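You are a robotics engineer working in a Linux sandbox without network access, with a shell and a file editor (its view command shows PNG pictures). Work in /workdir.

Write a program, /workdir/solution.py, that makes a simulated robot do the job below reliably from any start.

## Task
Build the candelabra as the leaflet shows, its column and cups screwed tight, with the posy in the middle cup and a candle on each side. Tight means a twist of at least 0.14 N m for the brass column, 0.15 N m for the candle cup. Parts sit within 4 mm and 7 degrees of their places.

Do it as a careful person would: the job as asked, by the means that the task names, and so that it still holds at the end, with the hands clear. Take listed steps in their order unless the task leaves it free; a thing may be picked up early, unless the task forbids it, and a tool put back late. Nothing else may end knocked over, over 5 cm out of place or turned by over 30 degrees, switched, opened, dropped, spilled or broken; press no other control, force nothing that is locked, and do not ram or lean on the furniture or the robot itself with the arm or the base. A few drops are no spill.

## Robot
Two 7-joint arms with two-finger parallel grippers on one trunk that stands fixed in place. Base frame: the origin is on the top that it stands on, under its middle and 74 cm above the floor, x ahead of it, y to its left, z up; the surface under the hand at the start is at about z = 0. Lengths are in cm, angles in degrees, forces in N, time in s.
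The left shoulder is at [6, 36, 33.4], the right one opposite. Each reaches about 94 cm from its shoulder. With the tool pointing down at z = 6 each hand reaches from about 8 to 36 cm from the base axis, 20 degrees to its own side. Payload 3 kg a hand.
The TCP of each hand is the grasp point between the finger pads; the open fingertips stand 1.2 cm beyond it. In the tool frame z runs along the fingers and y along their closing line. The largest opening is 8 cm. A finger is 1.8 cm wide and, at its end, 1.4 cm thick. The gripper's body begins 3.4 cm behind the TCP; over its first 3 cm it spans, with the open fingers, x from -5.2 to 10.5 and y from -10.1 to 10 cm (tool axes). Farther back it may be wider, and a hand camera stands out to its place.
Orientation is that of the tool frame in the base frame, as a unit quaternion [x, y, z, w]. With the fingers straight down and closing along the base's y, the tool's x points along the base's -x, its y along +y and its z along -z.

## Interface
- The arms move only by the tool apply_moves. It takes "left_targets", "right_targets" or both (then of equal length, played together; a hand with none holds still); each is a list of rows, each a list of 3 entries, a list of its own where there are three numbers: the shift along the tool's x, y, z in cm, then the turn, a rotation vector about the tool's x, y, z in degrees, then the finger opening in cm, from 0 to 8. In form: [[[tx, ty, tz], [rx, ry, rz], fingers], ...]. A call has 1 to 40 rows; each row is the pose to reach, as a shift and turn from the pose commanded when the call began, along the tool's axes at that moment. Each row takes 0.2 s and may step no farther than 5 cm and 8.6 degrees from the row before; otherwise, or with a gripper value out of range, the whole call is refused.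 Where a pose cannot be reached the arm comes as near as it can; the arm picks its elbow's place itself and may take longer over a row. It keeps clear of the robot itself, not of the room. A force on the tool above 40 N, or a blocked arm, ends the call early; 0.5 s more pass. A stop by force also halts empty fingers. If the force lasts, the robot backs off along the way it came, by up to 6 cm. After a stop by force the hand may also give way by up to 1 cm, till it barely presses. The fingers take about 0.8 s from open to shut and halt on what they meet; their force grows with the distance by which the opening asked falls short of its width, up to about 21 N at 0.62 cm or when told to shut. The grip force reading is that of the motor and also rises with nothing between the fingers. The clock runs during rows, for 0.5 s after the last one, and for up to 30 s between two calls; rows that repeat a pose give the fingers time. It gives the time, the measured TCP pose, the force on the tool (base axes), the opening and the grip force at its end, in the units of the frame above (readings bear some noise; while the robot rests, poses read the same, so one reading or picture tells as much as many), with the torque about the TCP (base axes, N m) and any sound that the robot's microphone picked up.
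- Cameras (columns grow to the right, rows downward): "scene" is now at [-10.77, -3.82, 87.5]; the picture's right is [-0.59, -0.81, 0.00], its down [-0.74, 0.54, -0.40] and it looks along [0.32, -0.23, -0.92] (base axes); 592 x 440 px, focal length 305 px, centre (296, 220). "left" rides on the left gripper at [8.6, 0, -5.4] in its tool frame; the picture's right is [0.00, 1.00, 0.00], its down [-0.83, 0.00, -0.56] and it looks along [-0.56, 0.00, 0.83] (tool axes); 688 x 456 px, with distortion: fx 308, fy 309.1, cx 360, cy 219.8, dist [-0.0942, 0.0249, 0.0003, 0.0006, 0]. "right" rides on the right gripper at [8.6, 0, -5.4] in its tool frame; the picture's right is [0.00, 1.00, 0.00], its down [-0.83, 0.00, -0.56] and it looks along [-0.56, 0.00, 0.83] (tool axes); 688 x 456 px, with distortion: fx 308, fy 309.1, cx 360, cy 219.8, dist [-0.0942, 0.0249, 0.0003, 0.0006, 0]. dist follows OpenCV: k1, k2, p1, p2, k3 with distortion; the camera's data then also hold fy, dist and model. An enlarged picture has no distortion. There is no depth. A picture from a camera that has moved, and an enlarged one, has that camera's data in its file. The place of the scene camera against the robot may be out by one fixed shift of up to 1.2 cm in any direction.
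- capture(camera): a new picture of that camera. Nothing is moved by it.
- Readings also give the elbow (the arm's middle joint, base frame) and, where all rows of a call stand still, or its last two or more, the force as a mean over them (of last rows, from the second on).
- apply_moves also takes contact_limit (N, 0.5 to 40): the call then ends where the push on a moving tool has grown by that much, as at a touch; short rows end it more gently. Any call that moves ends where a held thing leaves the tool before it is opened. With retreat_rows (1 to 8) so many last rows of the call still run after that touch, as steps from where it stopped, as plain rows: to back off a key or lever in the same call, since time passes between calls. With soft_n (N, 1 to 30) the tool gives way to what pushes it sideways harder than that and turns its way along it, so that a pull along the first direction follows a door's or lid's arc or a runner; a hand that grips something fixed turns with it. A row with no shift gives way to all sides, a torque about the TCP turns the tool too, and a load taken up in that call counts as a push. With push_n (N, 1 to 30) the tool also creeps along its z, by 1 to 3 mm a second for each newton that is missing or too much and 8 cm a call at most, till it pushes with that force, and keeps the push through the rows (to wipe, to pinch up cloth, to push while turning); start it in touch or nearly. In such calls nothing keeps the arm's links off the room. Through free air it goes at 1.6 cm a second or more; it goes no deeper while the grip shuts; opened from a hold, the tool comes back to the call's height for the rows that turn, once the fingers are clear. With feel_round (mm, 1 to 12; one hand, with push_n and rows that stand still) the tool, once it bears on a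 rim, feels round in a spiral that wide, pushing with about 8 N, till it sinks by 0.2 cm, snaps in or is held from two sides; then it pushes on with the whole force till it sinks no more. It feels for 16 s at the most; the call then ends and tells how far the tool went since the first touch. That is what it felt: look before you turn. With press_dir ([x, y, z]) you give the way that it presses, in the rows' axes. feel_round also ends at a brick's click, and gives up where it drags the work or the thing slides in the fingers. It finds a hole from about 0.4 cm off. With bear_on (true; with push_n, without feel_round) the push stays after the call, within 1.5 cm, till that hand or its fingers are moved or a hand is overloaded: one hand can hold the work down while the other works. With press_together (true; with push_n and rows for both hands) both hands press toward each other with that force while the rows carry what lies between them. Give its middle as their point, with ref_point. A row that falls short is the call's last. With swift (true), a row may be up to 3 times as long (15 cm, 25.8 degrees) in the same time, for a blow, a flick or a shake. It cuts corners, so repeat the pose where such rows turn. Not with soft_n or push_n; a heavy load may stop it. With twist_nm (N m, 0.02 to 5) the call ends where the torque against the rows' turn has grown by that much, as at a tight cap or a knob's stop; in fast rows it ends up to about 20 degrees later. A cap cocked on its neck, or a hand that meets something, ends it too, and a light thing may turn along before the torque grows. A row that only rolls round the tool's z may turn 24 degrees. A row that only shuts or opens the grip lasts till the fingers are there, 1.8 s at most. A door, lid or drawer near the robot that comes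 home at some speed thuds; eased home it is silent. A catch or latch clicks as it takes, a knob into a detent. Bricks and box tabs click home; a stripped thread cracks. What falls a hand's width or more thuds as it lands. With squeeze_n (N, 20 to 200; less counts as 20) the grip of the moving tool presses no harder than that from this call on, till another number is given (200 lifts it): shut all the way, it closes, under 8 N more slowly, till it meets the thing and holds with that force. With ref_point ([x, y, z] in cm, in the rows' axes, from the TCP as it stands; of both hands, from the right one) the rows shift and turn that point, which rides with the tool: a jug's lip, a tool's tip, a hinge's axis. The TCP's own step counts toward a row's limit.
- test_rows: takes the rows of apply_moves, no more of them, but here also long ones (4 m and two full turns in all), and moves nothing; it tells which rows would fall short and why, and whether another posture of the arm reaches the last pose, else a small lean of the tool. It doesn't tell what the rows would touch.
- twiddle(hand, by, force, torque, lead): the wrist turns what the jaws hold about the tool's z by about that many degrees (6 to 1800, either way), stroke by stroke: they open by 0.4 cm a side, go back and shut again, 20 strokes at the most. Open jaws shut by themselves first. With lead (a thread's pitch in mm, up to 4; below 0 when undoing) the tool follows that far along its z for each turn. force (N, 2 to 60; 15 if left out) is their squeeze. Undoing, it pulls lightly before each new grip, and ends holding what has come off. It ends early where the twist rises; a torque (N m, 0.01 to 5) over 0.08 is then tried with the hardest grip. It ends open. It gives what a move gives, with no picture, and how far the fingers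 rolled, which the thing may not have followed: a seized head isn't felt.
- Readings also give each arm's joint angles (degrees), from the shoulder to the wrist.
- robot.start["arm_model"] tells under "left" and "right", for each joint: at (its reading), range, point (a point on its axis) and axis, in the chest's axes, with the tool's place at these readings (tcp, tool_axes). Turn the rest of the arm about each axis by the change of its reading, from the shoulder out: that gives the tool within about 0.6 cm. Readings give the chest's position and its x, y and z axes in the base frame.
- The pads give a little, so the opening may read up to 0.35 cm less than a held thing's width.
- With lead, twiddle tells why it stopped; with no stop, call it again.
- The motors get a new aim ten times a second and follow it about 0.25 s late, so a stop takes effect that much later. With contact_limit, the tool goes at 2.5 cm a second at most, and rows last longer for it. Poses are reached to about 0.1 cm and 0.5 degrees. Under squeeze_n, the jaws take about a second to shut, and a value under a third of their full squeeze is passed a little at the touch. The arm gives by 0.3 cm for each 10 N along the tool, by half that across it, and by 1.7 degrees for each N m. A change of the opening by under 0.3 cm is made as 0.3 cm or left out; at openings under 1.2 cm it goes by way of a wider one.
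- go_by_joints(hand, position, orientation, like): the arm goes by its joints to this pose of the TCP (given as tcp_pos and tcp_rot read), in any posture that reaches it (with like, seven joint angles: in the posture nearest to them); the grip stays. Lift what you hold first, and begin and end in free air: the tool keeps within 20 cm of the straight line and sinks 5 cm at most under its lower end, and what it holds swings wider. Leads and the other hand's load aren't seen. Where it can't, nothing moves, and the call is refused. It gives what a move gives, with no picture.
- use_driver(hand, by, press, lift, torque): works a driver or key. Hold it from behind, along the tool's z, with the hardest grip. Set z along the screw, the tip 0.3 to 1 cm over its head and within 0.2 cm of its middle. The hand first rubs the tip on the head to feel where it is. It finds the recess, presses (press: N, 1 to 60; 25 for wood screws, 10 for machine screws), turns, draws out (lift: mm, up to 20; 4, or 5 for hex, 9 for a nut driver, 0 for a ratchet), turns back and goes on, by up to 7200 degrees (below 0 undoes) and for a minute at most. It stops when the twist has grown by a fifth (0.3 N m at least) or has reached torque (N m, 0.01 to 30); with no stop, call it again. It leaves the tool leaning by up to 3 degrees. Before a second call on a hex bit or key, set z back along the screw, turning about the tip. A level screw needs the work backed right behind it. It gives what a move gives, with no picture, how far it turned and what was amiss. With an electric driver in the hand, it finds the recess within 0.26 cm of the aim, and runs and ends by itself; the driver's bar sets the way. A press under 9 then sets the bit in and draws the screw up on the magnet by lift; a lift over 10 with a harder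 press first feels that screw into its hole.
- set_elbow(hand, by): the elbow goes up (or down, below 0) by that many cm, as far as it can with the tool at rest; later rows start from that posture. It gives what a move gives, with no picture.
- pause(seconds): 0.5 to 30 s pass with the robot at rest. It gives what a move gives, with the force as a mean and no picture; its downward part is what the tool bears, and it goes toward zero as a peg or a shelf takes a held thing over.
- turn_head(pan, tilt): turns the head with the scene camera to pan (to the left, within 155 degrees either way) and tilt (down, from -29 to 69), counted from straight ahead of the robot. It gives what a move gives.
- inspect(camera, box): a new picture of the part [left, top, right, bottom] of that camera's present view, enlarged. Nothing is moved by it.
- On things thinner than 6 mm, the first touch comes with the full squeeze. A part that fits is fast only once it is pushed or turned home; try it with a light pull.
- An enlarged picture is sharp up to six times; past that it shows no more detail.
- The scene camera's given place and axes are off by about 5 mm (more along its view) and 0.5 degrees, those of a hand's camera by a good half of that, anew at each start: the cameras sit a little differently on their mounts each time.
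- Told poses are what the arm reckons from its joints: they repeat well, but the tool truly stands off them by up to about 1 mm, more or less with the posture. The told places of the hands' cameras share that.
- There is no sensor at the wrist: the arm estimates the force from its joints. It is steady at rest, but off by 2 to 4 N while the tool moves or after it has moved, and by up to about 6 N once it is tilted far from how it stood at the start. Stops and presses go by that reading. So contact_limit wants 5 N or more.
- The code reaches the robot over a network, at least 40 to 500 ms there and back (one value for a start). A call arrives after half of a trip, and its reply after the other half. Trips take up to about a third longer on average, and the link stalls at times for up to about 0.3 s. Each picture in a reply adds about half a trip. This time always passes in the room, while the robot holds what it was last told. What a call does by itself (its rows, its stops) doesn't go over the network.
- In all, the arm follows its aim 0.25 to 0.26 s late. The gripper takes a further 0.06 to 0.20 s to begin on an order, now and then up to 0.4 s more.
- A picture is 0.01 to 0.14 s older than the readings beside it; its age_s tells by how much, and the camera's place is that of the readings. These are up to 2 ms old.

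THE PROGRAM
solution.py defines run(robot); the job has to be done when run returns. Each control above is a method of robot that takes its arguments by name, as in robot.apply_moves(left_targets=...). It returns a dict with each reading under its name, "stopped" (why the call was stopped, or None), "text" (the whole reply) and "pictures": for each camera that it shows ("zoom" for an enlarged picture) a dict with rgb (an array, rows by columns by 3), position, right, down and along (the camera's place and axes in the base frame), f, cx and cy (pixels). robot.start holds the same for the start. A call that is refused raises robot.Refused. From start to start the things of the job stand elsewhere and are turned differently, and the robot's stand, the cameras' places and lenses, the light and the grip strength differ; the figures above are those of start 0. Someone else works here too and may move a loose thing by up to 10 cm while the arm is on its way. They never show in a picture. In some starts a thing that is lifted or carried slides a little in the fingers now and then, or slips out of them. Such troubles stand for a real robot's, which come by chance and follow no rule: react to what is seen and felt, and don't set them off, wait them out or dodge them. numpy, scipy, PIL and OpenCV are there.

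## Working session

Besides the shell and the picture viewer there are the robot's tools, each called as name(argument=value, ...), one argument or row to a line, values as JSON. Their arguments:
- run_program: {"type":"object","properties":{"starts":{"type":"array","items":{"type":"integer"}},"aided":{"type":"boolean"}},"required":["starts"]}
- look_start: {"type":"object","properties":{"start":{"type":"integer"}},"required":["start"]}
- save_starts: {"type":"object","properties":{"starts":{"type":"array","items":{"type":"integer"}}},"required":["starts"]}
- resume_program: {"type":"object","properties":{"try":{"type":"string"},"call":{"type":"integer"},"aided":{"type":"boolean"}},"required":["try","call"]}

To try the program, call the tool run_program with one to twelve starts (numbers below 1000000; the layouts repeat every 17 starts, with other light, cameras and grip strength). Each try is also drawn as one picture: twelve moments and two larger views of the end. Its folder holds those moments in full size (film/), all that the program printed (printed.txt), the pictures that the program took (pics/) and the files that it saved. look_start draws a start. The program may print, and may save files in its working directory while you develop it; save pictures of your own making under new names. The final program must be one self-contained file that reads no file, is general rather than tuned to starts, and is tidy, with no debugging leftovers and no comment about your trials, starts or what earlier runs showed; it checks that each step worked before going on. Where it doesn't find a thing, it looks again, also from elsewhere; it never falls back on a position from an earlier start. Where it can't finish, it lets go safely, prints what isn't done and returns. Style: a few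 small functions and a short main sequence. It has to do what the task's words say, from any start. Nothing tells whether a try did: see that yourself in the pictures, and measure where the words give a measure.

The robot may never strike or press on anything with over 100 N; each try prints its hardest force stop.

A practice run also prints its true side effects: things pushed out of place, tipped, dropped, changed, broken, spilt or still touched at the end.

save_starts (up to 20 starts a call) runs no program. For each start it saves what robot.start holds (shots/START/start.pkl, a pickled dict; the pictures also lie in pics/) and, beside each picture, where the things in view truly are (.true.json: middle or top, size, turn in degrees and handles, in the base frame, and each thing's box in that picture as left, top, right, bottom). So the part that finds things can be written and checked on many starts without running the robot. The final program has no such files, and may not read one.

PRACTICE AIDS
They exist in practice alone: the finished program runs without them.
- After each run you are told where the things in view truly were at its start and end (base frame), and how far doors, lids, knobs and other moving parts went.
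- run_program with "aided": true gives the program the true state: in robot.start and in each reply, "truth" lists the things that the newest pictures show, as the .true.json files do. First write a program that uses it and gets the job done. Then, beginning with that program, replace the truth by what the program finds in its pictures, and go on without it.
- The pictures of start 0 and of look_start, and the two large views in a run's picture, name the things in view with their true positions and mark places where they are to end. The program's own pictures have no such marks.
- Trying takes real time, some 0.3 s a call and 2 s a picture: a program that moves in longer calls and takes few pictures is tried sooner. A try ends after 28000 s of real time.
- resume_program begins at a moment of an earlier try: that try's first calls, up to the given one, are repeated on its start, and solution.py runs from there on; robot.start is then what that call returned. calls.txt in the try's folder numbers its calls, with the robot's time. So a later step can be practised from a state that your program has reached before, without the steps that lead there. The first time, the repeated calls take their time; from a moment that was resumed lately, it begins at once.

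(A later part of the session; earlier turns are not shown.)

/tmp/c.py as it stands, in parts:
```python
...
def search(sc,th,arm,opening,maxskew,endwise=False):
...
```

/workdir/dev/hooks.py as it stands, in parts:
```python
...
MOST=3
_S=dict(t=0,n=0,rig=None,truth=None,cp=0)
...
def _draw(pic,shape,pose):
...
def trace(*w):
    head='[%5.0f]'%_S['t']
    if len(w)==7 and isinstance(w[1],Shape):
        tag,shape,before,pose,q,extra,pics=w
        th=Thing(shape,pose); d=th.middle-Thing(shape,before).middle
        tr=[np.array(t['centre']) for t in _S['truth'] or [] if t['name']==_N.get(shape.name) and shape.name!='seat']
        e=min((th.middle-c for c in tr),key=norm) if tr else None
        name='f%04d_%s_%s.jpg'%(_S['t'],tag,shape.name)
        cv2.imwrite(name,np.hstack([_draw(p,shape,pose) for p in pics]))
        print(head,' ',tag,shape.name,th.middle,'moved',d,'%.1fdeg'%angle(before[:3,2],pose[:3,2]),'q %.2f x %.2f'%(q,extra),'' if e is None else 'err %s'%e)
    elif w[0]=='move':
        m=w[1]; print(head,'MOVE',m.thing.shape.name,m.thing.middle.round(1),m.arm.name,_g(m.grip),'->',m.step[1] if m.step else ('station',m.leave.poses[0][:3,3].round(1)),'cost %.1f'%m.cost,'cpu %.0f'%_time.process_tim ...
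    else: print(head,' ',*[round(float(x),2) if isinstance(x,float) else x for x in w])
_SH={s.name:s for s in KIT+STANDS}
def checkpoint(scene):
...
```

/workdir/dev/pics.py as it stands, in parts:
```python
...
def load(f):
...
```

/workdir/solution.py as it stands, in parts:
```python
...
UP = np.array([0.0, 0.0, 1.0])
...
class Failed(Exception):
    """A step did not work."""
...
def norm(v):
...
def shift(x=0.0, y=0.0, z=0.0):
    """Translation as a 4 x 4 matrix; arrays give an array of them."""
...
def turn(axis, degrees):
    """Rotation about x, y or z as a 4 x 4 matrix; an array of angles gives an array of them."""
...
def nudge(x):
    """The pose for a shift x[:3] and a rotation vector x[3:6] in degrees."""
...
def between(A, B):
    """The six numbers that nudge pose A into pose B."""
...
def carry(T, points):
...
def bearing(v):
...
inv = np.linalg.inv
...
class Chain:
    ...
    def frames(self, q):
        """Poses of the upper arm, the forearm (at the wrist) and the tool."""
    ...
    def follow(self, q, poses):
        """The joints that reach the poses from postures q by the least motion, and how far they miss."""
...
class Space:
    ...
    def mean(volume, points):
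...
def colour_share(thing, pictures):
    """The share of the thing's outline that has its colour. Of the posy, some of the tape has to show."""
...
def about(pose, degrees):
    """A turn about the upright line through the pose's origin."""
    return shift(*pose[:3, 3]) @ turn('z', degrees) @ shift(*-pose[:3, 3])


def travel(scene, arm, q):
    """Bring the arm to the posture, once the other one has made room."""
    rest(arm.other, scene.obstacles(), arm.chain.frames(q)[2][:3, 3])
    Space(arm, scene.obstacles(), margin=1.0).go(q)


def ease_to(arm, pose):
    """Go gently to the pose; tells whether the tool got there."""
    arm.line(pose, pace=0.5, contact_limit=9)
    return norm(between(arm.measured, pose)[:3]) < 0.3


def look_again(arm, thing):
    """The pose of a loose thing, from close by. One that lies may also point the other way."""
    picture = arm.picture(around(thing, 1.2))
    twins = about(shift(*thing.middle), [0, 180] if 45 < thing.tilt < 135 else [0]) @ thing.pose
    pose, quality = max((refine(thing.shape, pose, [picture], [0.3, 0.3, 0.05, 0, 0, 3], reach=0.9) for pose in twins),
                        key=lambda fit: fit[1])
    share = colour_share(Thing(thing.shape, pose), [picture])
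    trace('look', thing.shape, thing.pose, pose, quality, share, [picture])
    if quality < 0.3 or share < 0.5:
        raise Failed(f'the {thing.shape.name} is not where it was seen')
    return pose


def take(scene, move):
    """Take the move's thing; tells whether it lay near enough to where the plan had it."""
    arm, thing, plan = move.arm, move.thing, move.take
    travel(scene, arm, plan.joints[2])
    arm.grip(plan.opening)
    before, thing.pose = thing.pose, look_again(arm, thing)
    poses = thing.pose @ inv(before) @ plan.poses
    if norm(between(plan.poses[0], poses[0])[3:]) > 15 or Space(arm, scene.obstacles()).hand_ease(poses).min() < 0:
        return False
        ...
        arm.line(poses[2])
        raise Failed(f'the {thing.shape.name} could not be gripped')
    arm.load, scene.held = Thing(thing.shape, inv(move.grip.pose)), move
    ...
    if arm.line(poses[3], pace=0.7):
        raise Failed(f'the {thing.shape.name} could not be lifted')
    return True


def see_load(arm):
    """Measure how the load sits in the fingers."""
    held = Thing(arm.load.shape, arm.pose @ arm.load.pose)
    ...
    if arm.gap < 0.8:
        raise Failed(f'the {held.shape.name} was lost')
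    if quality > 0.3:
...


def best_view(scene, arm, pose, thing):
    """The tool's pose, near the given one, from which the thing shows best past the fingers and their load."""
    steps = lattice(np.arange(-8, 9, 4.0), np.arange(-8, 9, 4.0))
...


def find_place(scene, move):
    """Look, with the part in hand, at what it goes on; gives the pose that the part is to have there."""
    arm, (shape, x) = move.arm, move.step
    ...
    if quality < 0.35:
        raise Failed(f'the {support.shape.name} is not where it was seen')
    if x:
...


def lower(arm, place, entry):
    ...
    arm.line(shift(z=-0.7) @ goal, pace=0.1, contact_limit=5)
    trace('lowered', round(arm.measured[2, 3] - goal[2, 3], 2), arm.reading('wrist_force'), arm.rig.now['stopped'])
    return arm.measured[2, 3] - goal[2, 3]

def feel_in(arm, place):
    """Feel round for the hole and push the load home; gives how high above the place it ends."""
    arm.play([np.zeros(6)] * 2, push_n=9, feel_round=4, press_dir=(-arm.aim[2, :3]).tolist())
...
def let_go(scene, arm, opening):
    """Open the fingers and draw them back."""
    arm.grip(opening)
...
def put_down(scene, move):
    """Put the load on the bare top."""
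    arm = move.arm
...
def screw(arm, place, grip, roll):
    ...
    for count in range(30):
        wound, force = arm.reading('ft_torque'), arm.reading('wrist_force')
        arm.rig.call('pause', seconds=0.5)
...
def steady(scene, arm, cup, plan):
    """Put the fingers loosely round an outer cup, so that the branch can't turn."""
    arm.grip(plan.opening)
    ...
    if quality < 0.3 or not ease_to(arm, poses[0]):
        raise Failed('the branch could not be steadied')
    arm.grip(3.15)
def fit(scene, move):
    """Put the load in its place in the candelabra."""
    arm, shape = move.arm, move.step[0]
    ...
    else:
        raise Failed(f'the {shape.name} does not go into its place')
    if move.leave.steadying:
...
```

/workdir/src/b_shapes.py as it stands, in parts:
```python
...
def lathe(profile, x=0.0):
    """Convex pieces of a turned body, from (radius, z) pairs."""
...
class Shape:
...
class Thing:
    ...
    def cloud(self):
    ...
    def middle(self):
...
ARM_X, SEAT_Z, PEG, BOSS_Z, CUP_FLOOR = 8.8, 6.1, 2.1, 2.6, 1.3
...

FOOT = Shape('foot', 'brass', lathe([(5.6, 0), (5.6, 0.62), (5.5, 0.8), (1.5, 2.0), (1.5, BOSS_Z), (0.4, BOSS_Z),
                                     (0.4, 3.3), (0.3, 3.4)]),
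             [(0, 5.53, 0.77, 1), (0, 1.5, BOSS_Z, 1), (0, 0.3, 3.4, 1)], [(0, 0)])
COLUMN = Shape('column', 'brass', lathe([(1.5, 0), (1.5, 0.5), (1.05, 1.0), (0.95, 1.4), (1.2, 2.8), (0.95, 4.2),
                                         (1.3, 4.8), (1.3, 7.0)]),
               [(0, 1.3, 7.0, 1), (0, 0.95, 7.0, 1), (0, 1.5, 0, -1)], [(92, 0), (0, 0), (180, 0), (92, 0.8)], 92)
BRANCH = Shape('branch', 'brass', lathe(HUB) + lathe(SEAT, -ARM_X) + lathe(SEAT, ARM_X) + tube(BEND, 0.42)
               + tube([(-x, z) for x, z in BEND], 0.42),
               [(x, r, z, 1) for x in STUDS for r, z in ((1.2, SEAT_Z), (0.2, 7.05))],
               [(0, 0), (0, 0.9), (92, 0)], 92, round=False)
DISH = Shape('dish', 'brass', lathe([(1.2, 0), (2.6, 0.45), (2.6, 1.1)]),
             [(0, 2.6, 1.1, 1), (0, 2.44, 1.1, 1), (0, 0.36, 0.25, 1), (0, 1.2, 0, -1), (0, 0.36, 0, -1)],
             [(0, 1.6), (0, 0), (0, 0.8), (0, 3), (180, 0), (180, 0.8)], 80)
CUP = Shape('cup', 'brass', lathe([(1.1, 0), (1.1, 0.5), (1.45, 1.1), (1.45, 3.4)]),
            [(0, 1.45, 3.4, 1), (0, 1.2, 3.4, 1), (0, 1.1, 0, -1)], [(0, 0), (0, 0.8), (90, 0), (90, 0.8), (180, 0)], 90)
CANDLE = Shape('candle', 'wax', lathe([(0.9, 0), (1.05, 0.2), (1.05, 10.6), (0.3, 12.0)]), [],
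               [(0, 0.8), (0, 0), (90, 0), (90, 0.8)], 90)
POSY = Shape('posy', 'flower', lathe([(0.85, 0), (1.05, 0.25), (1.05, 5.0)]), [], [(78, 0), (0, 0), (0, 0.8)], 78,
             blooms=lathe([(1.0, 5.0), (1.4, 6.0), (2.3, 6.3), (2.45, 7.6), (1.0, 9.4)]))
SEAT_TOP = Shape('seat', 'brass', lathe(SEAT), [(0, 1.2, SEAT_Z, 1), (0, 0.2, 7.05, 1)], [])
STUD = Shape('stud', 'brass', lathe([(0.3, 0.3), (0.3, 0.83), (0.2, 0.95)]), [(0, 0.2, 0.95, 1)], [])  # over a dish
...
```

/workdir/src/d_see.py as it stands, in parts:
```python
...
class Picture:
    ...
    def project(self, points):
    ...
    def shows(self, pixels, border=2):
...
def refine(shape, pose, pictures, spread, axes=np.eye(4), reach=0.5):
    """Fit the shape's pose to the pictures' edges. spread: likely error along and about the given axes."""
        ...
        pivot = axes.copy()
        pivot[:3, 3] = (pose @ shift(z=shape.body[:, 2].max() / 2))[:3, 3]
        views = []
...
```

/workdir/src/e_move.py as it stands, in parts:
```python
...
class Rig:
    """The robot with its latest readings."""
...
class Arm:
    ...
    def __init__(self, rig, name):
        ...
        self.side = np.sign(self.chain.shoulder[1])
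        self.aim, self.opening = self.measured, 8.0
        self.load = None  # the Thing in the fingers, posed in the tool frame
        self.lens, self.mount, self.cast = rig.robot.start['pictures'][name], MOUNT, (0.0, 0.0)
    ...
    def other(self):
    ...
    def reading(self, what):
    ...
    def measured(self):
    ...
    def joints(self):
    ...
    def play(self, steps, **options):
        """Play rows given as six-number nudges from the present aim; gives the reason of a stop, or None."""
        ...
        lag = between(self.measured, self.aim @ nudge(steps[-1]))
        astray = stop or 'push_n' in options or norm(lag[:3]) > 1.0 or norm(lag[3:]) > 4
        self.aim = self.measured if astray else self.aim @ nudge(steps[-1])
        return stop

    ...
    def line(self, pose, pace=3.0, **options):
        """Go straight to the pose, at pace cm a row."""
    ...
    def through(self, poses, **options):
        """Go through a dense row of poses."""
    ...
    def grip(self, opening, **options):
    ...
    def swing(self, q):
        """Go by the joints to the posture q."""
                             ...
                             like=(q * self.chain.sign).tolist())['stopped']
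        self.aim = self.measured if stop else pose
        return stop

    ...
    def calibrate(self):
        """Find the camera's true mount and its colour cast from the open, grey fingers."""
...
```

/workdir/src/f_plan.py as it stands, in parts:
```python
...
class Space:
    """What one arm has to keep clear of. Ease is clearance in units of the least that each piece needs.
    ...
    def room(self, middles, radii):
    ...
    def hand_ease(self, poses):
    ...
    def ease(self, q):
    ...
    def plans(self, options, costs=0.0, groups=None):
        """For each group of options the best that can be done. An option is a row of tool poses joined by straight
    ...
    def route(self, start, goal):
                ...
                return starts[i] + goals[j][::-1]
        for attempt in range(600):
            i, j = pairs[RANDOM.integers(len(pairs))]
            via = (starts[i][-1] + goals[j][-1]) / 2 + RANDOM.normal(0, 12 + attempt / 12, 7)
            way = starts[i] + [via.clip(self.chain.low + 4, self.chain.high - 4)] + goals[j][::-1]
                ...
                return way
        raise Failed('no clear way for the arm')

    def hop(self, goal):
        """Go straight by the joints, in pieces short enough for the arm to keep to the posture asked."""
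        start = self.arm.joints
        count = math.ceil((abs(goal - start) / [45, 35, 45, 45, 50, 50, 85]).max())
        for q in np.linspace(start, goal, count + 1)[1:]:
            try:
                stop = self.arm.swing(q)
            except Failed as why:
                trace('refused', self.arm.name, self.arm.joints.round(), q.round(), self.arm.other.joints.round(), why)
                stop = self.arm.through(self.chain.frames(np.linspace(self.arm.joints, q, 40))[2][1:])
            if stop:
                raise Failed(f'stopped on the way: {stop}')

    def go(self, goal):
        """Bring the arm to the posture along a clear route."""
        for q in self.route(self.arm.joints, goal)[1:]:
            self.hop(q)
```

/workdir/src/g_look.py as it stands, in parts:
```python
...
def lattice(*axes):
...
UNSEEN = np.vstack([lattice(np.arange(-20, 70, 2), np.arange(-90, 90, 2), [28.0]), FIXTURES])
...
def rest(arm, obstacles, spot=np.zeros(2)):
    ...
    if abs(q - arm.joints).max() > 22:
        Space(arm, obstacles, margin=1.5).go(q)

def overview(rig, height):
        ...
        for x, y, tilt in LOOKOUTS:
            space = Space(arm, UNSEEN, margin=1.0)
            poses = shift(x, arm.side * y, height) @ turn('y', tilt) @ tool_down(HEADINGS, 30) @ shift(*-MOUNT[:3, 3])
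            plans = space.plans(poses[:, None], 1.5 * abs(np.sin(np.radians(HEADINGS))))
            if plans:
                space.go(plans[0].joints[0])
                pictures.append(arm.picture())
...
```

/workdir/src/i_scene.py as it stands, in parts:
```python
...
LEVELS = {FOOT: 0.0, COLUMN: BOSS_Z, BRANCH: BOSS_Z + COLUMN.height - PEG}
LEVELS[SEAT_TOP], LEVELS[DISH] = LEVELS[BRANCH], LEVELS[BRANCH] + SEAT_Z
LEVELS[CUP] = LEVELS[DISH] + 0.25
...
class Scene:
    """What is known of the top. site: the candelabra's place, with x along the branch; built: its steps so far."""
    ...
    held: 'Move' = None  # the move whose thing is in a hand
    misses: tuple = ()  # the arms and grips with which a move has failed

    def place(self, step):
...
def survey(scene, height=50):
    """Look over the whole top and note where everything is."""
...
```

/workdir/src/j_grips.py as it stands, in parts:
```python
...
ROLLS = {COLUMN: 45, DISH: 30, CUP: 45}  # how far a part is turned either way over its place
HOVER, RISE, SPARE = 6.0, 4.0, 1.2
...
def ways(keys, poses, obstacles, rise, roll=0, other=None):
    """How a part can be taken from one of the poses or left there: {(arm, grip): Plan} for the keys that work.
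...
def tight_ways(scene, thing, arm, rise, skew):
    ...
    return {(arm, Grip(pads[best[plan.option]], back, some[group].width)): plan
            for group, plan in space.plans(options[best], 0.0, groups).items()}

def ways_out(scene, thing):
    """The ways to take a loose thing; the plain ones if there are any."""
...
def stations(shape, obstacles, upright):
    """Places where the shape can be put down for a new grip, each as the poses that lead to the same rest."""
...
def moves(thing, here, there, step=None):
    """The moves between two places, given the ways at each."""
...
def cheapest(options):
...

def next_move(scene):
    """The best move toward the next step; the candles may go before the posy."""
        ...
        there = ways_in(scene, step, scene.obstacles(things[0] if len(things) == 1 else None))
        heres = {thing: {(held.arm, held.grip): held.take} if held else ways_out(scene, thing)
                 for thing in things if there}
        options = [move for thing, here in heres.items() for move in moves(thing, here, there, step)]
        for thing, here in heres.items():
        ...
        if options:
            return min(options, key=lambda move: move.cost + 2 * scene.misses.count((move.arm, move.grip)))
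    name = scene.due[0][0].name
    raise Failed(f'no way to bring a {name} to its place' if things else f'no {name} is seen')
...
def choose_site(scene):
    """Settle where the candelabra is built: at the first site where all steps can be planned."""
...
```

```bash
cd /workdir && python3 - <<'E'
def sub(p,*pairs):
    s=open(p).read()
    for a,b in pairs:
        assert s.count(a)==1,(p,a,s.count(a))
        s=s.replace(a,b)
    open(p,'w').write(s)
open('dev/sub.py','w').write('''def sub(p,*pairs):
    p='/workdir/src/'+p if '/' not in p else p
    s=open(p).read()
    for a,b in pairs:
        assert s.count(a)==1,(p,a,s.count(a))
        s=s.replace(a,b)
    open(p,'w').write(s)
def swap(p,name,new):
    "replace a top-level def"
    import re
    p='/workdir/src/'+p; s=open(p).read()
    m=re.search(r'^def '+name+r'\\(.*?(?=^\\S|\\Z)',s,re.S|re.M); assert m,name
    m=re.compile(r'^def '+name+r'\\(.*?\\n(?=\\n\\n\\S|\\Z)',re.S|re.M).search(s)
    open(p,'w').write(s[:m.start()]+new.strip('\\n')+'\\n'+s[m.end():] if new.strip() else s[:m.start()]+s[m.end()+2:])
''')
sub('src/b_shapes.py',
("""FOOT = Shape('foot', 'brass', lathe([(5.6, 0), (5.6, 0.62), (5.5, 0.8), (1.5, 2.0), (1.5, BOSS_Z), (0.4, BOSS_Z),
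                                     (0.4, 3.3), (0.3, 3.4)]),
             [(0, 5.53, 0.77, 1), (0, 1.5, BOSS_Z, 1), (0, 0.3, 3.4, 1)], [(0, 0)])
""","""BOSS = Shape('boss', 'brass', lathe([(1.5, 2.0), (1.5, BOSS_Z), (0.4, BOSS_Z), (0.4, 3.3), (0.3, 3.4)]),
             [(0, 1.5, BOSS_Z, 1), (0, 0.3, 3.4, 1)], [])
FOOT = Shape('foot', 'brass', lathe([(5.6, 0), (5.6, 0.72), (5.52, 0.82), (1.5, 2.0)]) + BOSS.pieces,
             [(0, 5.56, 0.8, 1)] + BOSS.rings, [(0, 0)])
"""))
sub('src/d_see.py',("(pose @ shift(z=shape.body[:, 2].max() / 2))[:3, 3]","(pose @ shift(z=shape.body[:, 2].mean()))[:3, 3]"))
sub('src/e_move.py',
("""        self.aim, self.opening = self.measured, 8.0
""","""        self.aim, self.opening, self.strayed = self.measured, 8.0, False
"""),
("""        astray = stop or 'push_n' in options or norm(lag[:3]) > 1.0 or norm(lag[3:]) > 4
        self.aim = self.measured if astray else self.aim @ nudge(steps[-1])
""","""        astray = bool(stop) or 'push_n' in options or norm(lag[:3]) > 1.0 or norm(lag[3:]) > 4
        freed = self.strayed and norm(steps[-1][:3]) > 1.5
        self.aim = self.measured if astray or freed else self.aim @ nudge(steps[-1])
        self.strayed = astray or self.strayed and not freed
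"""),
("""        self.aim = self.measured if stop else pose
""","""        self.aim, self.strayed = self.measured if stop else pose, bool(stop)
"""))
sub('src/f_plan.py',
("""        raise Failed('no clear way for the arm')
""",""),
("""        \"\"\"Postures from start to goal between which the joints can go straight.\"\"\"""","""        \"\"\"Postures from start to goal between which the joints can go straight, or None.\"\"\""""),
("for attempt in range(600):","for attempt in range(400):"),
("12 + attempt / 12","12 + attempt / 8"),
("""    def hop(self, goal):
        \"\"\"Go straight by the joints, in pieces short enough for the arm to keep to the posture asked.\"\"\"
        start = self.arm.joints
        count = math.ceil((abs(goal - start) / [45, 35, 45, 45, 50, 50, 85]).max())
        for q in np.linspace(start, goal, count + 1)[1:]:
            try:
                stop = self.arm.swing(q)
            except Failed as why:
                trace('refused', self.arm.name, self.arm.joints.round(), q.round(), self.arm.other.joints.round(), why)
                stop = self.arm.through(self.chain.frames(np.linspace(self.arm.joints, q, 40))[2][1:])
            if stop:
                raise Failed(f'stopped on the way: {stop}')

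    def go(self, goal):
        \"\"\"Bring the arm to the posture along a clear route.\"\"\"
        for q in self.route(self.arm.joints, goal)[1:]:
            self.hop(q)
""","""
def hop(arm, goal):
    \"\"\"Go straight by the joints, in pieces short enough for the arm to keep to the posture asked.\"\"\"
    count = math.ceil((abs(goal - arm.joints) / [45, 35, 45, 45, 50, 50, 85]).max())
    for q in np.linspace(arm.joints, goal, count + 1)[1:]:
        try:
            stop = arm.swing(q)
        except Failed as why:
            trace('refused', arm.name, arm.joints.round(), q.round(), arm.other.joints.round(), why)
            stop = arm.through(arm.chain.frames(np.linspace(arm.joints, q, 40))[2][1:])
        if stop or norm(between(arm.measured, arm.chain.frames(q)[2])[:3]) > 1.5:
            raise Failed(f'the {arm.name} arm was held up on its way: {stop or "out of reach"}')


def go(arm, goal, obstacles):
    \"\"\"Bring the arm to the posture along a clear route, with the widest berth that can be had.\"\"\"
    for margin in (1.5, 0.8, 0.2):
        route = Space(arm, obstacles, margin=margin).route(arm.joints, goal)
        if route:
            for q in route[1:]:
                hop(arm, q)
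            return
    raise Failed(f'no clear way for the {arm.name} arm')
"""))
sub('src/g_look.py',("Space(arm, obstacles, margin=1.5).go(q)","go(arm, q, obstacles)"),
("""            space = Space(arm, UNSEEN, margin=1.0)
""",""),("space.plans(","Space(arm, UNSEEN, margin=1.0).plans("),("space.go(plans[0].joints[0])","go(arm, plans[0].joints[0], UNSEEN)"))
sub('src/i_scene.py',("""    misses: tuple = ()  # the arms and grips with which a move has failed
""","""    misses: tuple = ()  # the arms and grips with which the present step has failed
    slack: tuple = ()  # the parts that were not felt to get tight
"""),
("LEVELS[SEAT_TOP], LEVELS[DISH] = LEVELS[BRANCH], LEVELS[BRANCH] + SEAT_Z","LEVELS[SEAT_TOP], LEVELS[DISH] = LEVELS[BRANCH], LEVELS[BRANCH] + SEAT_Z"))
sub('src/j_grips.py',
("""        heres = {thing: {(held.arm, held.grip): held.take} if held else ways_out(scene, thing)
                 for thing in things if there}
""","""        there = {key: plan for key, plan in there.items() if scene.misses.count(key) < 2} or there
        heres = {thing: {(held.arm, held.grip): held.take} if held else ways_out(scene, thing)
                 for thing in things if there}
        for key, plan in itertools.chain(*(here.items() for here in heres.values())):
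            plan.cost += sum(1.0 * (miss[0] is key[0]) + 2.0 * (miss == key) for miss in scene.misses)
"""),
("""            return min(options, key=lambda move: move.cost + 2 * scene.misses.count((move.arm, move.grip)))
""","""            return cheapest(options)
"""))
E
cat > src/k_work.py <<'E'


# ---------------------------------------------------------------- handling the parts

SUPPORTS = {COLUMN: FOOT, BRANCH: COLUMN, DISH: SEAT_TOP, CUP: DISH, CANDLE: CUP, POSY: CUP}
TIPS = {COLUMN: BOSS, CUP: STUD}  # what a screwed part is aimed at
ENTRIES = {FOOT: 0.0, COLUMN: 0.8, BRANCH: PEG, DISH: 0.95, CUP: 0.7, CANDLE: PEG, POSY: PEG}  # how deep they go on
RUNS = {COLUMN: 0.53, CUP: 0.4}  # how far their threads run
PRESSES = {COLUMN: 0.35, CUP: 0.03}  # pressed down, the foot holds still against the column's twist


def around(thing, margin):
    return np.vstack([thing.cloud + margin, thing.cloud - margin])


def about(pose, degrees):
    """A turn about the upright line through the pose's origin."""
    return shift(*pose[:3, 3]) @ turn('z', degrees) @ shift(*-pose[:3, 3])


def play_of(thing):
    """How far a part of the candelabra may be out: the branch is loose in the column, and so is all that it bears."""
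    return [0.3, 0.3, 0.25, 2, 2, 0] if thing.middle[2] > LEVELS[BRANCH] else [0.3, 0.3, 0.15, 0.3, 0.3, 0]


def sight(arm, thing, past_load=True):
    """The pose of a part of the candelabra from one picture."""
    picture = arm.picture(around(thing, 0.8), past_load)
    pose, quality = refine(thing.shape, thing.pose, [picture], play_of(thing), reach=0.9)
    share = colour_share(Thing(thing.shape, pose), [picture])
    trace('sight', thing.shape, thing.pose, pose, quality, share, [picture])
    if quality < 0.3 or share < 0.4:
        raise Failed(f'the {thing.shape.name} is not in its place')
    return pose


def travel(scene, arm, q):
    """Bring the arm to the posture, once the other one has made room."""
    rest(arm.other, scene.obstacles(), arm.chain.frames(q)[2][:3, 3])
    go(arm, q, scene.obstacles())


def ease_to(arm, pose):
    """Go gently to the pose; tells whether the tool got there."""
    arm.line(pose, pace=0.5, contact_limit=9)
    return norm(between(arm.measured, pose)[:3]) < 0.3


def look_again(arm, thing):
    """The pose of a loose thing, from close by. One that lies may have swung round, or point the other way."""
    picture = arm.picture(around(thing, 1.2))
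    lying, dip = 45 < thing.tilt < 135, 1.5 * (thing.shape is POSY)
    twins = about(shift(*thing.middle), [0, -9, 9, 180] if lying else [0]) @ thing.pose
    pose, quality = max((refine(thing.shape, pose, [picture], [0.3, 0.3, 0.05, dip, dip, 3], reach=0.9) for pose in twins),
                        key=lambda fit: fit[1])
    share = colour_share(Thing(thing.shape, pose), [picture])
    trace('look', thing.shape, thing.pose, pose, quality, share, [picture])
    if quality < 0.3 or share < 0.5:
        raise Failed(f'the {thing.shape.name} is not where it was seen')
    return pose


def take(scene, move):
    """Take the move's thing; tells whether it lay near enough to where the plan had it."""
    arm, thing, plan = move.arm, move.thing, move.take
    travel(scene, arm, plan.joints[2])
    arm.grip(plan.opening)
    before, thing.pose = thing.pose, look_again(arm, thing)
    poses = thing.pose @ inv(before) @ plan.poses
    if norm(between(plan.poses[0], poses[0])[3:]) > 15 or Space(arm, scene.obstacles()).hand_ease(poses).min() < 0:
        return False
    arm.line(poses[2])
    if ease_to(arm, poses[0]):
        arm.grip(0, squeeze_n=200)
    trace('gap', arm.gap, move.grip.width)
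    if not -0.8 < arm.gap - move.grip.width < 0.5:
        arm.grip(plan.opening)
        arm.line(poses[2])
        raise Failed(f'the {thing.shape.name} could not be gripped')
    arm.load, scene.held = Thing(thing.shape, inv(move.grip.pose)), move
    scene.loose.remove(thing)
    if arm.line(poses[3], pace=0.7):
        raise Failed(f'the {thing.shape.name} could not be lifted')
    return True


def see_load(arm):
    """Measure how the load sits in the fingers."""
    held = Thing(arm.load.shape, arm.pose @ arm.load.pose)
    picture = arm.picture(around(held, 0.8), past_load=False)
    pose, quality = refine(held.shape, held.pose, [picture], [0.25, 0.02, 0.25, 0.5, 3, 0.5], arm.pose, reach=0.8)
    trace('load', held.shape, held.pose, pose, quality, arm.gap, [picture])
    if arm.gap < 0.8:
        raise Failed(f'the {held.shape.name} was lost')
    if quality > 0.3:
        arm.load.pose = inv(arm.pose) @ pose


def best_view(scene, arm, pose, thing):
    """The tool's pose, near the given one, from which the thing shows best past the fingers and their load."""
    steps = lattice(np.arange(-8, 9, 4.0), np.arange(-8, 9, 4.0))
    poses, space = shift(*steps.T) @ pose, Space(arm, scene.obstacles(), margin=0.3)
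    q, miss = arm.chain.follow(np.tile(arm.joints, (len(poses), 1)), poses)
    view = arm.view(arm.lens, pose, arm.load)
    top = thing.cloud[thing.cloud[:, 2] > thing.cloud[:, 2].max() - 2]
    shown = view.shows(view.project(top - np.insert(steps, 2, 0, axis=1)[:, None]), 25).mean(1)
    halfway = space.hand_ease(shift(*steps.T / 2) @ pose)
    free = (np.minimum(space.ease(q), halfway) >= 1) & (miss < 0.1) | (norm(steps) == 0)
    return poses[np.argmax(np.where(free, shown.clip(0, 0.7) - 0.02 * norm(steps), -1))]


def find_place(scene, move):
    """Look, with the part in hand, at what it goes on; gives the pose that the part is to have there."""
    arm, (shape, x) = move.arm, move.step
    place = move.leave.poses[0] @ inv(move.grip.pose)
    if shape is FOOT:
        return place
    support, pictures = scene.place((SUPPORTS[shape], x)), []
    for roll in sorted({ROLLS.get(shape, 0), -ROLLS.get(shape, 0)}):
        arm.line(best_view(scene, arm, about(place, roll) @ move.leave.poses[3], support))
        pictures.append(arm.picture(around(support, 1.0)))
    pose, quality = refine(support.shape, support.pose, pictures, play_of(support), reach=0.9)
    trace('support', support.shape, support.pose, pose, quality, 0, pictures)
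    if quality < 0.35:
        raise Failed(f'the {support.shape.name} is not where it was seen')
    if shape in TIPS:
        before = pose  # DEV
        pose, quality = refine(TIPS[shape], pose, pictures, [0.07, 0.07, 0.04, 0, 0, 0], reach=0.25)
        trace('tip', (pose - before)[:3, 3], quality)
    top = (pose @ shift(z=TIPS.get(shape, support.shape).height))[:3, 3]
    if x:
        scene.site = scene.site @ turn('z', bearing(carry(inv(scene.site), top[None])[0] / x))
    else:
        scene.site = shift(*(top - scene.site[:3, 3])[:2]) @ scene.site
    return shift(*top - ENTRIES[shape] * UP - place[:3, 3]) @ place


def lower(arm, place, entry, level):
    """Lower the load to a little under the level above its place; gives how far short of the level it stopped."""
    goal = shift(z=level) @ place @ inv(arm.load.pose)
    clear = entry - level + 0.5
    arm.line(shift(z=max(clear, arm.pose[2, 3] - goal[2, 3] - 1)) @ goal, pace=1.5)
    arm.line(shift(z=clear) @ goal, pace=1.0)
    for _ in range(2):
        arm.line(shift(z=-0.15 if level else -0.3) @ goal, pace=0.1, contact_limit=6)
        short = arm.measured[2, 3] - goal[2, 3]
        trace('lowered', short, arm.reading('wrist_force'), arm.rig.now['stopped'])
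        if short < 0.1:
            break
    return short


def feel_in(arm, place):
    """Feel round for the hole and push the load home; gives how high above the place it ends."""
    arm.play([np.zeros(6)] * 2, push_n=9, feel_round=4, press_dir=(-arm.aim[2, :3]).tolist())
    trace('felt', (arm.measured @ arm.load.pose - place)[:3, 3], arm.rig.now['stopped'])
    return (arm.measured @ arm.load.pose - place)[2, 3]


def slip_on(arm, place):
    """Put the load over its stud or into its socket; tells whether it went home."""
    entry = ENTRIES[arm.load.shape]
    short = lower(arm, place, entry, 0.0)
    if short > 0.35 and entry == PEG:
        short = feel_in(arm, place)
    return short < 0.35


def start_thread(arm, place):
    """Set the load on its stud with a first stroke; tells whether the stud is in it."""
    shape = arm.load.shape
    place, run = place @ turn('z', ROLLS[shape]), RUNS[shape]
    short = lower(arm, place, ENTRIES[shape], run)
    if short > 0.6:
        return False
    arm.through([shift(z=-0.06 * t) @ about(place, -2 * ROLLS[shape] * t) @ arm.aim for t in np.linspace(0, 1, 13)[1:]])
    seat = shift(z=LEVELS[shape] - LEVELS[SUPPORTS[shape]])
    home = sight(arm, Thing(SUPPORTS[shape], place @ inv(seat))) @ seat
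    height = (inv(home) @ arm.pose @ arm.load.pose)[:3, 3]
    trace('on stud', height, (arm.pose @ arm.load.pose - place)[:3, 3])
    return height[2] < (run + ENTRIES[shape]) / 2 + 0.02 and norm(height[:2]) < 0.35


def screw(arm, grip, place):
    """Screw the load down stroke by stroke; tells whether it got tight. The twist shows as the fingers let go."""
    shape, twists = arm.load.shape, []
    part = Thing(shape, shift(z=RUNS[shape]) @ place @ turn('z', ROLLS[shape]))
    arm.grip(grip.width + 0.8)
    while len(twists) < 26:
        part.pose = sight(arm, part, past_load=False)
        arm.line(part.pose @ grip.pose)
        arm.grip(0, squeeze_n=25 if len(twists) < 12 else 40)
        arm.play([(0, 0, PRESSES[shape] * min(3 * t, 1), 0, 0, 2 * ROLLS[shape] * t) for t in (0.15, 0.4, 0.65, 0.85, 0.95, 1)])
        wound, force = arm.reading('ft_torque')[2], arm.reading('wrist_force')
        arm.grip(grip.width + 0.8)
        twists.append(wound - arm.reading('ft_torque')[2])
        trace('stroke', len(twists), 'twist', twists[-1], 'F', force - arm.reading('wrist_force'), part.pose[:3, 3] - place[:3, 3], round(part.tilt, 1))
        if len(twists) > 12 and min(twists[-3:]) > 0.18:
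            return True
    return False


def let_go(scene, arm, opening):
    """Open the fingers and draw them back."""
    arm.grip(opening)
    arm.load = scene.held = None
    arm.line(arm.aim @ shift(z=-HOVER), pace=1.5)


def put_down(scene, move):
    """Put the load on the bare top."""
    arm, shape = move.arm, move.thing.shape
    thing = Thing(shape, shift(z=-0.3) @ move.leave.poses[0] @ inv(move.grip.pose))
    see_load(arm)
    if lower(arm, thing.pose, 0.0, 0.0) > 0.8:
        arm.line(move.leave.poses[3])
        raise Failed(f'the {shape.name} could not be put down')
    let_go(scene, arm, move.leave.opening)
    scene.loose.append(Thing(shape, shift(*thing.middle[:2])) if thing.tilt < 20 else thing)


def steady(scene, arm, cup, plan):
    """Put the fingers loosely round an outer cup, so that the branch can't turn."""
    arm.grip(plan.opening)
    go(arm, plan.joints[2], scene.obstacles())
    poses = shift(*Thing(CUP, sight(arm, cup)).middle - cup.middle) @ plan.poses
    arm.line(poses[2])
    if not ease_to(arm, poses[0]):
        raise Failed('the branch could not be steadied')
    arm.grip(3.15)


def fit(scene, move):
    """Put the load in its place in the candelabra."""
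    arm, shape = move.arm, move.step[0]
    for _ in range(3):
        place = find_place(scene, move)
        see_load(arm)
        if (start_thread if shape in RUNS else slip_on)(arm, place):
            break
        if shape in RUNS:
            arm.through([about(place, 2 * ROLLS[shape] * t) @ arm.aim for t in np.linspace(0, 1, 13)[1:]])
        arm.line(shift(z=ENTRIES[shape] + 1) @ arm.aim, pace=0.5)
        arm.line(move.leave.poses[3])
    else:
        raise Failed(f'the {shape.name} does not go into its place')
    if move.leave.steadying:
        steady(scene, arm.other, *move.leave.steadying)
    if shape in RUNS and not screw(arm, move.grip, place):
        scene.slack += (shape.name,)
    let_go(scene, arm, move.leave.opening)
    if move.leave.steadying:
        let_go(scene, arm.other, move.leave.opening)
    sight(arm, Thing(shape, place))
    scene.built = [*scene.built, move.step]


def carry_out(scene, move):
    trace('move', move)
    if scene.held or take(scene, move):
        travel(scene, move.arm, move.leave.joints[3])
        (fit if move.step else put_down)(scene, move)
E
cat > src/z_main.py <<'E'


# ---------------------------------------------------------------- the job

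def wake(rig):
    """Raise the hands, calibrate their cameras and bring the arms to rest."""
    for arm in rig.arms:
        arm.line(shift(z=max(42 - arm.aim[2, 3], 0)) @ arm.aim)
        arm.calibrate()
    for arm in sorted(rig.arms, key=lambda arm: arm.side * arm.aim[1, 3]):
        rest(arm, UNSEEN)


def withdraw(scene):
    """Forget a load that is no longer in the fingers, and bring both arms to rest."""
    for arm in sorted(scene.rig.arms, key=lambda arm: arm.aim[2, 3]):
        if arm.load and (arm.gap < 0.8 or arm.opening > 0):
            arm.load = scene.held = None
        if not arm.load:
            arm.grip(max(arm.gap, 4))
        if scene.clutter is not None:
            rest(arm, scene.obstacles())


def take_stock(scene, setbacks):
    withdraw(scene)
    survey(scene, 50 - 3 * (setbacks % 3))
    if not scene.built and not scene.held:
        choose_site(scene)


def build(scene, known=False):
    """Plan and make one move after another; after each setback, look over the top anew."""
    setbacks = 0
    for _ in range(45):
        move, built = None, len(scene.built)
        try:
            if not known:
                take_stock(scene, setbacks)
            known = True
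            checkpoint(scene)  # DEV
            move = next_move(scene)
            carry_out(scene, move)
        except Failed as why:
            print('Setback:', why)
            setbacks, known = setbacks + 1, False
            scene.misses += ((move.arm, move.grip),) if move else ()
        if len(scene.built) > built:
            scene.misses = ()
        if not scene.due or setbacks > MOST:
            return


def finish(scene):
    """Put down what is still in a hand, bring the arms to rest and tell what is not done."""
    try:
        if scene.held and scene.held.arm.gap > 0.8:
            carry_out(scene, lay_aside(scene))
        withdraw(scene)
    except Failed as why:
        print('The hands could not be cleared:', why)
    faults = [f'a {shape.name} is not in place' for shape, _ in scene.due]
    faults += [f'a {name} was not felt to get tight' for name in scene.slack]
    print('Not done: ' + '; '.join(faults) if faults else 'The candelabra is built.')


def run(robot):
    scene = Scene(Rig(robot))
    wake(scene.rig)
    build(scene)
    finish(scene)
E
./py - <<'E'
from sub import *
sub('j_grips.py',("""def next_move(scene):""","""def lay_aside(scene):
    \"\"\"A move that puts the held thing anywhere on the bare top.\"\"\"
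    held, obstacles = scene.held, scene.obstacles()
    here = {(held.arm, held.grip): held.take}
    for upright in (True, False):
        for poses in stations(held.thing.shape, obstacles, upright):
            for move in moves(held.thing, here, ways(list(here), poses, obstacles, 2.0)):
                return move
    raise Failed(f'no room for the {held.thing.shape.name}')


def next_move(scene):"""))
s=open('/workdir/dev/hooks.py').read()
s=s.replace("        cv2.imwrite(name,np.hstack([_draw(p,shape,pose) for p in pics]))\n","        quiet=tag=='sight' and q>.5 and _S.get('last')=='stroke'\n        if quiet: return\n        cv2.imwrite(name,np.hstack([_draw(p,shape,pose) for p in pics]))\n")
s=s.replace("    else: print(head,' ',*[round","    else: _S['last']=w[0]; print(head,' ',*[round").replace("        m=w[1]; print","        _S['last']='move'; m=w[1]; print")
open('/workdir/dev/hooks.py','w').write(s)
E
dev/res 032_start12 572.5; python3 -m pyflakes solution.py 2>&1 | head
```

```text
runs/032_start12/state_00572.5.pkl
365 572.5 s inspect
python3.13: No module named pyflakes
```

```bash
cd /workdir && ./py - <<'E'
from sub import *
sub('k_work.py',("""    if move.leave.steadying:
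        steady(scene, arm.other, *move.leave.steadying)
    if shape in RUNS and not""","""    if shape in RUNS and not"""),("""    arm, shape = move.arm, move.step[0]
    for _ in range(3):""","""    arm, shape = move.arm, move.step[0]
    if move.leave.steadying:
        steady(scene, arm.other, *move.leave.steadying)
    for _ in range(3):"""))
E
dev/res 032_start12 572.5
```

```text
runs/032_start12/state_00572.5.pkl
365 572.5 s inspect
```

resume_program(
  try="032_start12",
  call=365,
  aided=true,
)

```text
start 12: the program ran to its end; ended at 929 s after 195 calls; force stops 0; side effects: none; picture: runs/033_start12/film.png
truly, at the start (base frame, cm): candelabra foot middle [22.2, -3.1, 1.7], turned 96.0 degrees; candelabra branch middle [41.0, -11.8, 3.5], turned -82.0 degrees; drip dish middle [23.8, 26.4, 2.2], turned 94.0 degrees; drip dish middle [30.8, 26.8, 2.2], turned 94.0 degrees; drip dish middle [37.8, 27.2, 2.2], turned 94.0 degrees; short dinner candle middle [19.9, -19.1, 7.1], turned 79.0 degrees; short dinner candle middle [26.6, -20.5, 7.1], turned 79.0 degrees; taped posy middle [21.4, -36.0, 1.9], turned -89.0 degrees; brass column middle [11.5, 10.8, 1.4], turned 176.0 degrees; candle cup middle [24.3, 19.6, 2.5], turned 94.0 degrees; candle cup middle [28.4, 8.0, 1.7], turned -180.0 degrees; candle cup middle [38.2, 20.5, 2.5], turned 94.0 degrees; candelabra leaflet middle [57.3, -12.7, 13.3], turned -88.0 degrees; white rose middle [31.8, 36.0, 8.9], turned 90.0 degrees; red ranunculus middle [35.4, 42.0, 8.7], turned 90.0 degrees; purple rose middle [28.3, 42.0, 8.9], turned 90.0 degrees
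truly, at the end (base frame, cm): candelabra foot middle [22.2, -3.0, 1.7], turned 27.0 degrees; candelabra branch middle [22.1, -3.0, 11.0], turned -29.0 degrees; drip dish middle [30.4, 3.2, 0.6], turned 87.0 degrees; drip dish middle [14.5, 1.3, 14.0], turned -142.0 degrees; drip dish middle [30.1, 1.3, 1.2], turned -139.0 degrees; short dinner candle middle [19.9, -19.1, 7.1], turned 79.0 degrees; short dinner candle middle [26.6, -20.5, 7.1], turned 79.0 degrees; taped posy middle [21.4, -36.0, 1.9], turned -89.0 degrees; brass column middle [22.1, -3.0, 6.1], turned -87.0 degrees; candle cup middle [24.3, 19.6, 2.5], turned 94.0 degrees; candle cup middle [37.0, -31.5, 1.7], turned 90.0 degrees; candle cup middle [38.2, 20.5, 2.5], turned 94.0 degrees; yellow ranunculus middle [21.4, 42.0, 8.6], turned 90.0 degrees
] 0.3deg q 0.08 x 0.00 err [-0.2  -9.17 13.  ]
Setback: the dish is not where it was seen
[  753]   survey 753.1 [('cup', 24.3, 19.5, 2.5, 0), ('cup', 31.4, 1.3, 1.7, 0), ('cup', 38.3, 20.5, 2.5, 0), ('candle', 19.9, -19.2, 6.8, 0), ('candle', 26.5, -20.3, 6.8, 0), ('posy', 21.3, -36.2, 1.9, 78)]
[  753] MOVE cup [28.4  8.   1.7] left lean 0 z2.5 -> ('station', array([37.1, 10. ,  2.7])) cost 18.5 cpu 43
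[  786]   load cup [37.11 10.13  3.99] moved [ 0.01 -0.03  0.02] 0.4deg q 0.93 x 2.89 err [-0.09 -0.07 -0.01]
[  790]   lowered 0.25 [ 0.1 -2.1 -0.9] stopped in row 5 (left hand): the force on the tool changed by as much as was asked; the commanded pose now lies on the row's line, as far along as the tool got
[  791]   lowered 0.25 [ 0.  -1.7 -0.1] stopped in row 4 (left hand): the force on the tool changed by as much as was asked; the commanded pose now lies on the row's line, as far along as the tool got
[  794] MOVE cup [37.1 10.2  1.7] right lean 0 z2.5 -> -8.8 cost 4.9 cpu 50
[  819]   look cup [37.02 10.55  1.71] moved [-0.07  0.39  0.01] 0.0deg q 0.95 x 0.78 err [0.02 0.05 0.01]
[  824]   gap 2.89 2.9
[  833]   support dish [29.27 -7.53 14.17] moved [-0.47  0.02  0.02] 0.4deg q 0.12 x 0.00 err [-0.83 -8.83 12.97]
Setback: the dish is not where it was seen
[  887]   survey 887.1 [('cup', 38.3, 20.3, 2.5, 0), ('cup', 24.3, 19.5, 2.5, 0), ('cup', 30.0, 3.5, 1.4, 90), ('candle', 19.8, -19.2, 6.8, 0), ('candle', 26.5, -20.7, 6.8, 0), ('posy', 21.1, -36.2, 1.9, 78)]
[  887] MOVE cup [37.  10.5  1.7] right lean 0 z2.5 -> -8.8 cost 7.9 cpu 64
[  908]   support dish [29.54 -7.27 14.04] moved [-0.11  0.34 -0.11] 0.4deg q 0.15 x 0.00 err [-0.56 -8.57 12.84]
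Setback: the dish is not where it was seen
[  908] MOVE cup [37.  10.5  1.7] right lean 0 z2.5 -> ('station', array([ 37.5, -31.5,   2.7])) cost 7.7 cpu 65
[  913]   load cup [ 37.31 -31.49   3.95] moved [-0.05  0.01 -0.01] 0.2deg q 0.98 x 2.89 err [0.01 0.01 0.05]
[  916]   lowered 0.23 [0.7 2.2 0.2] stopped in row 5 (right hand): the force on the tool changed by as much as was asked; the commanded pose now lies on the row's line, as far along as the tool got
[  917]   lowered 0.23 [1.  1.1 0.7] stopped in row 4 (right hand): the force on the tool changed by as much as was asked; the commanded pose now lies on the row's line, as far along as the tool got
Not done: a cup is not in place; a cup is not in place; a cup is not in place; a posy is not in place; a candle is not in place; a candle is not in place
```

```bash
cd /workdir && cat >> dev/hooks.py <<'E'
_trace=trace
def trace(*w):
    _trace(*[x.split(';')[0].replace('stopped in ','').replace('the force on the tool changed by as much as was asked','touch')[:140] if isinstance(x,str) else x for x in w])
E
dev/log 033_start12 200 | head -24; ls runs/033_start12/*.jpg
```

```text
[  576] MOVE cup [28.4  7.9  1.7] left lean 0 z2.5 -> -8.8 cost 4.8 cpu 8
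[  601]   look cup [28.38  7.98  1.68] moved [-0.02  0.07 -0.01] 0.0deg q 0.81 x 0.78 err [-0.02 -0.02 -0.02]
[  606]   gap 2.89 2.9
[  620]   support dish [29.44 -7.24 14.22] moved [-0.48 -0.03  0.07] 0.0deg q 0.09 x 0.00 err [-0.66 -8.54 13.02]
Setback: the dish is not where it was seen
[  674]   survey 674.3 [('cup', 24.4, 19.3, 2.5, 0), ('cup', 38.3, 20.2, 2.5, 0), ('cup', 30.2, 0.9, 1.5, 90), ('candle', 19.9, -19.3, 6.8, 0), ('candle', 26.7, -20.7, 6.8, 0), ('posy', 21.4, -36.3, 1
[  674] MOVE cup [28.4  8.   1.7] left lean 0 z2.5 -> -8.8 cost 7.8 cpu 20
[  701]   support dish [29.9  -7.87 14.2 ] moved [ 0.07 -0.2   0.05] 0.3deg q 0.08 x 0.00 err [-0.2  -9.17 13.  ]
Setback: the dish is not where it was seen
[  753]   survey 753.1 [('cup', 24.3, 19.5, 2.5, 0), ('cup', 31.4, 1.3, 1.7, 0), ('cup', 38.3, 20.5, 2.5, 0), ('candle', 19.9, -19.2, 6.8, 0), ('candle', 26.5, -20.3, 6.8, 0), ('posy', 21.3, -36.2, 1.
[  753] MOVE cup [28.4  8.   1.7] left lean 0 z2.5 -> ('station', array([37.1, 10. ,  2.7])) cost 18.5 cpu 43
[  786]   load cup [37.11 10.13  3.99] moved [ 0.01 -0.03  0.02] 0.4deg q 0.93 x 2.89 err [-0.09 -0.07 -0.01]
[  790]   lowered 0.25 [ 0.1 -2.1 -0.9] row 5 force on the tool changed 
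[  791]   lowered 0.25 [ 0.  -1.7 -0.1] row 4 force on the tool changed 
[  794] MOVE cup [37.1 10.2  1.7] right lean 0 z2.5 -> -8.8 cost 4.9 cpu 50
[  819]   look cup [37.02 10.55  1.71] moved [-0.07  0.39  0.01] 0.0deg q 0.95 x 0.78 err [0.02 0.05 0.01]
[  824]   gap 2.89 2.9
[  833]   support dish [29.27 -7.53 14.17] moved [-0.47  0.02  0.02] 0.4deg q 0.12 x 0.00 err [-0.83 -8.83 12.97]
Setback: the dish is not where it was seen
[  887]   survey 887.1 [('cup', 38.3, 20.3, 2.5, 0), ('cup', 24.3, 19.5, 2.5, 0), ('cup', 30.0, 3.5, 1.4, 90), ('candle', 19.8, -19.2, 6.8, 0), ('candle', 26.5, -20.7, 6.8, 0), ('posy', 21.1, -36.2, 1
[  887] MOVE cup [37.  10.5  1.7] right lean 0 z2.5 -> -8.8 cost 7.9 cpu 64
[  908]   support dish [29.54 -7.27 14.04] moved [-0.11  0.34 -0.11] 0.4deg q 0.15 x 0.00 err [-0.56 -8.57 12.84]
Setback: the dish is not where it was seen
[  908] MOVE cup [37.  10.5  1.7] right lean 0 z2.5 -> ('station', array([ 37.5, -31.5,   2.7])) cost 7.7 cpu 65
runs/033_start12/f0600_look_cup.jpg
runs/033_start12/f0620_support_dish.jpg
runs/033_start12/f0700_support_dish.jpg
runs/033_start12/f0786_load_cup.jpg
runs/033_start12/f0818_look_cup.jpg
runs/033_start12/f0833_support_dish.jpg
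runs/033_start12/f0908_support_dish.jpg
runs/033_start12/f0912_load_cup.jpg
```

```bash
cd /workdir && ls runs/033_start12/film; grep -c . runs/033_start12/calls.txt; sed -n 360,385p runs/033_start12/calls.txt | tr '\n' ';'; grep -n ">>" runs/033_start12/printed.txt | head -5; python3 dev/mont.py 3 560 $(ls runs/033_start12/film/* | head -5) runs/033_start12/f0620_support_dish.jpg
```

```text
00_158s.png
01_186s.png
02_221s.png
03_261s.png
04_307s.png
05_362s.png
06_423s.png
07_498s.png
08_585s.png
09_686s.png
10_819s.png
11_929s.png
560
360 567.8 s apply_moves;361 568.7 s apply_moves;362 573.9 s apply_moves;363 574.8 s apply_moves;364 576.2 s apply_moves;365 576.2 s inspect;366 584.0 s go_by_joints;367 585.2 s go_by_joints;368 587.3 s go_by_joints;369 589.4 s go_by_joints;370 592.0 s go_by_joints;371 593.9 s go_by_joints;372 595.2 s go_by_joints;373 597.7 s go_by_joints;374 599.5 s go_by_joints;375 600.6 s apply_moves;376 600.7 s inspect;377 601.5 s apply_moves;378 604.5 s apply_moves;379 605.6 s apply_moves;380 606.4 s apply_moves;381 609.1 s go_by_joints;382 610.8 s go_by_joints;383 612.6 s go_by_joints;384 614.3 s go_by_joints;385 615.3 s go_by_joints;
```

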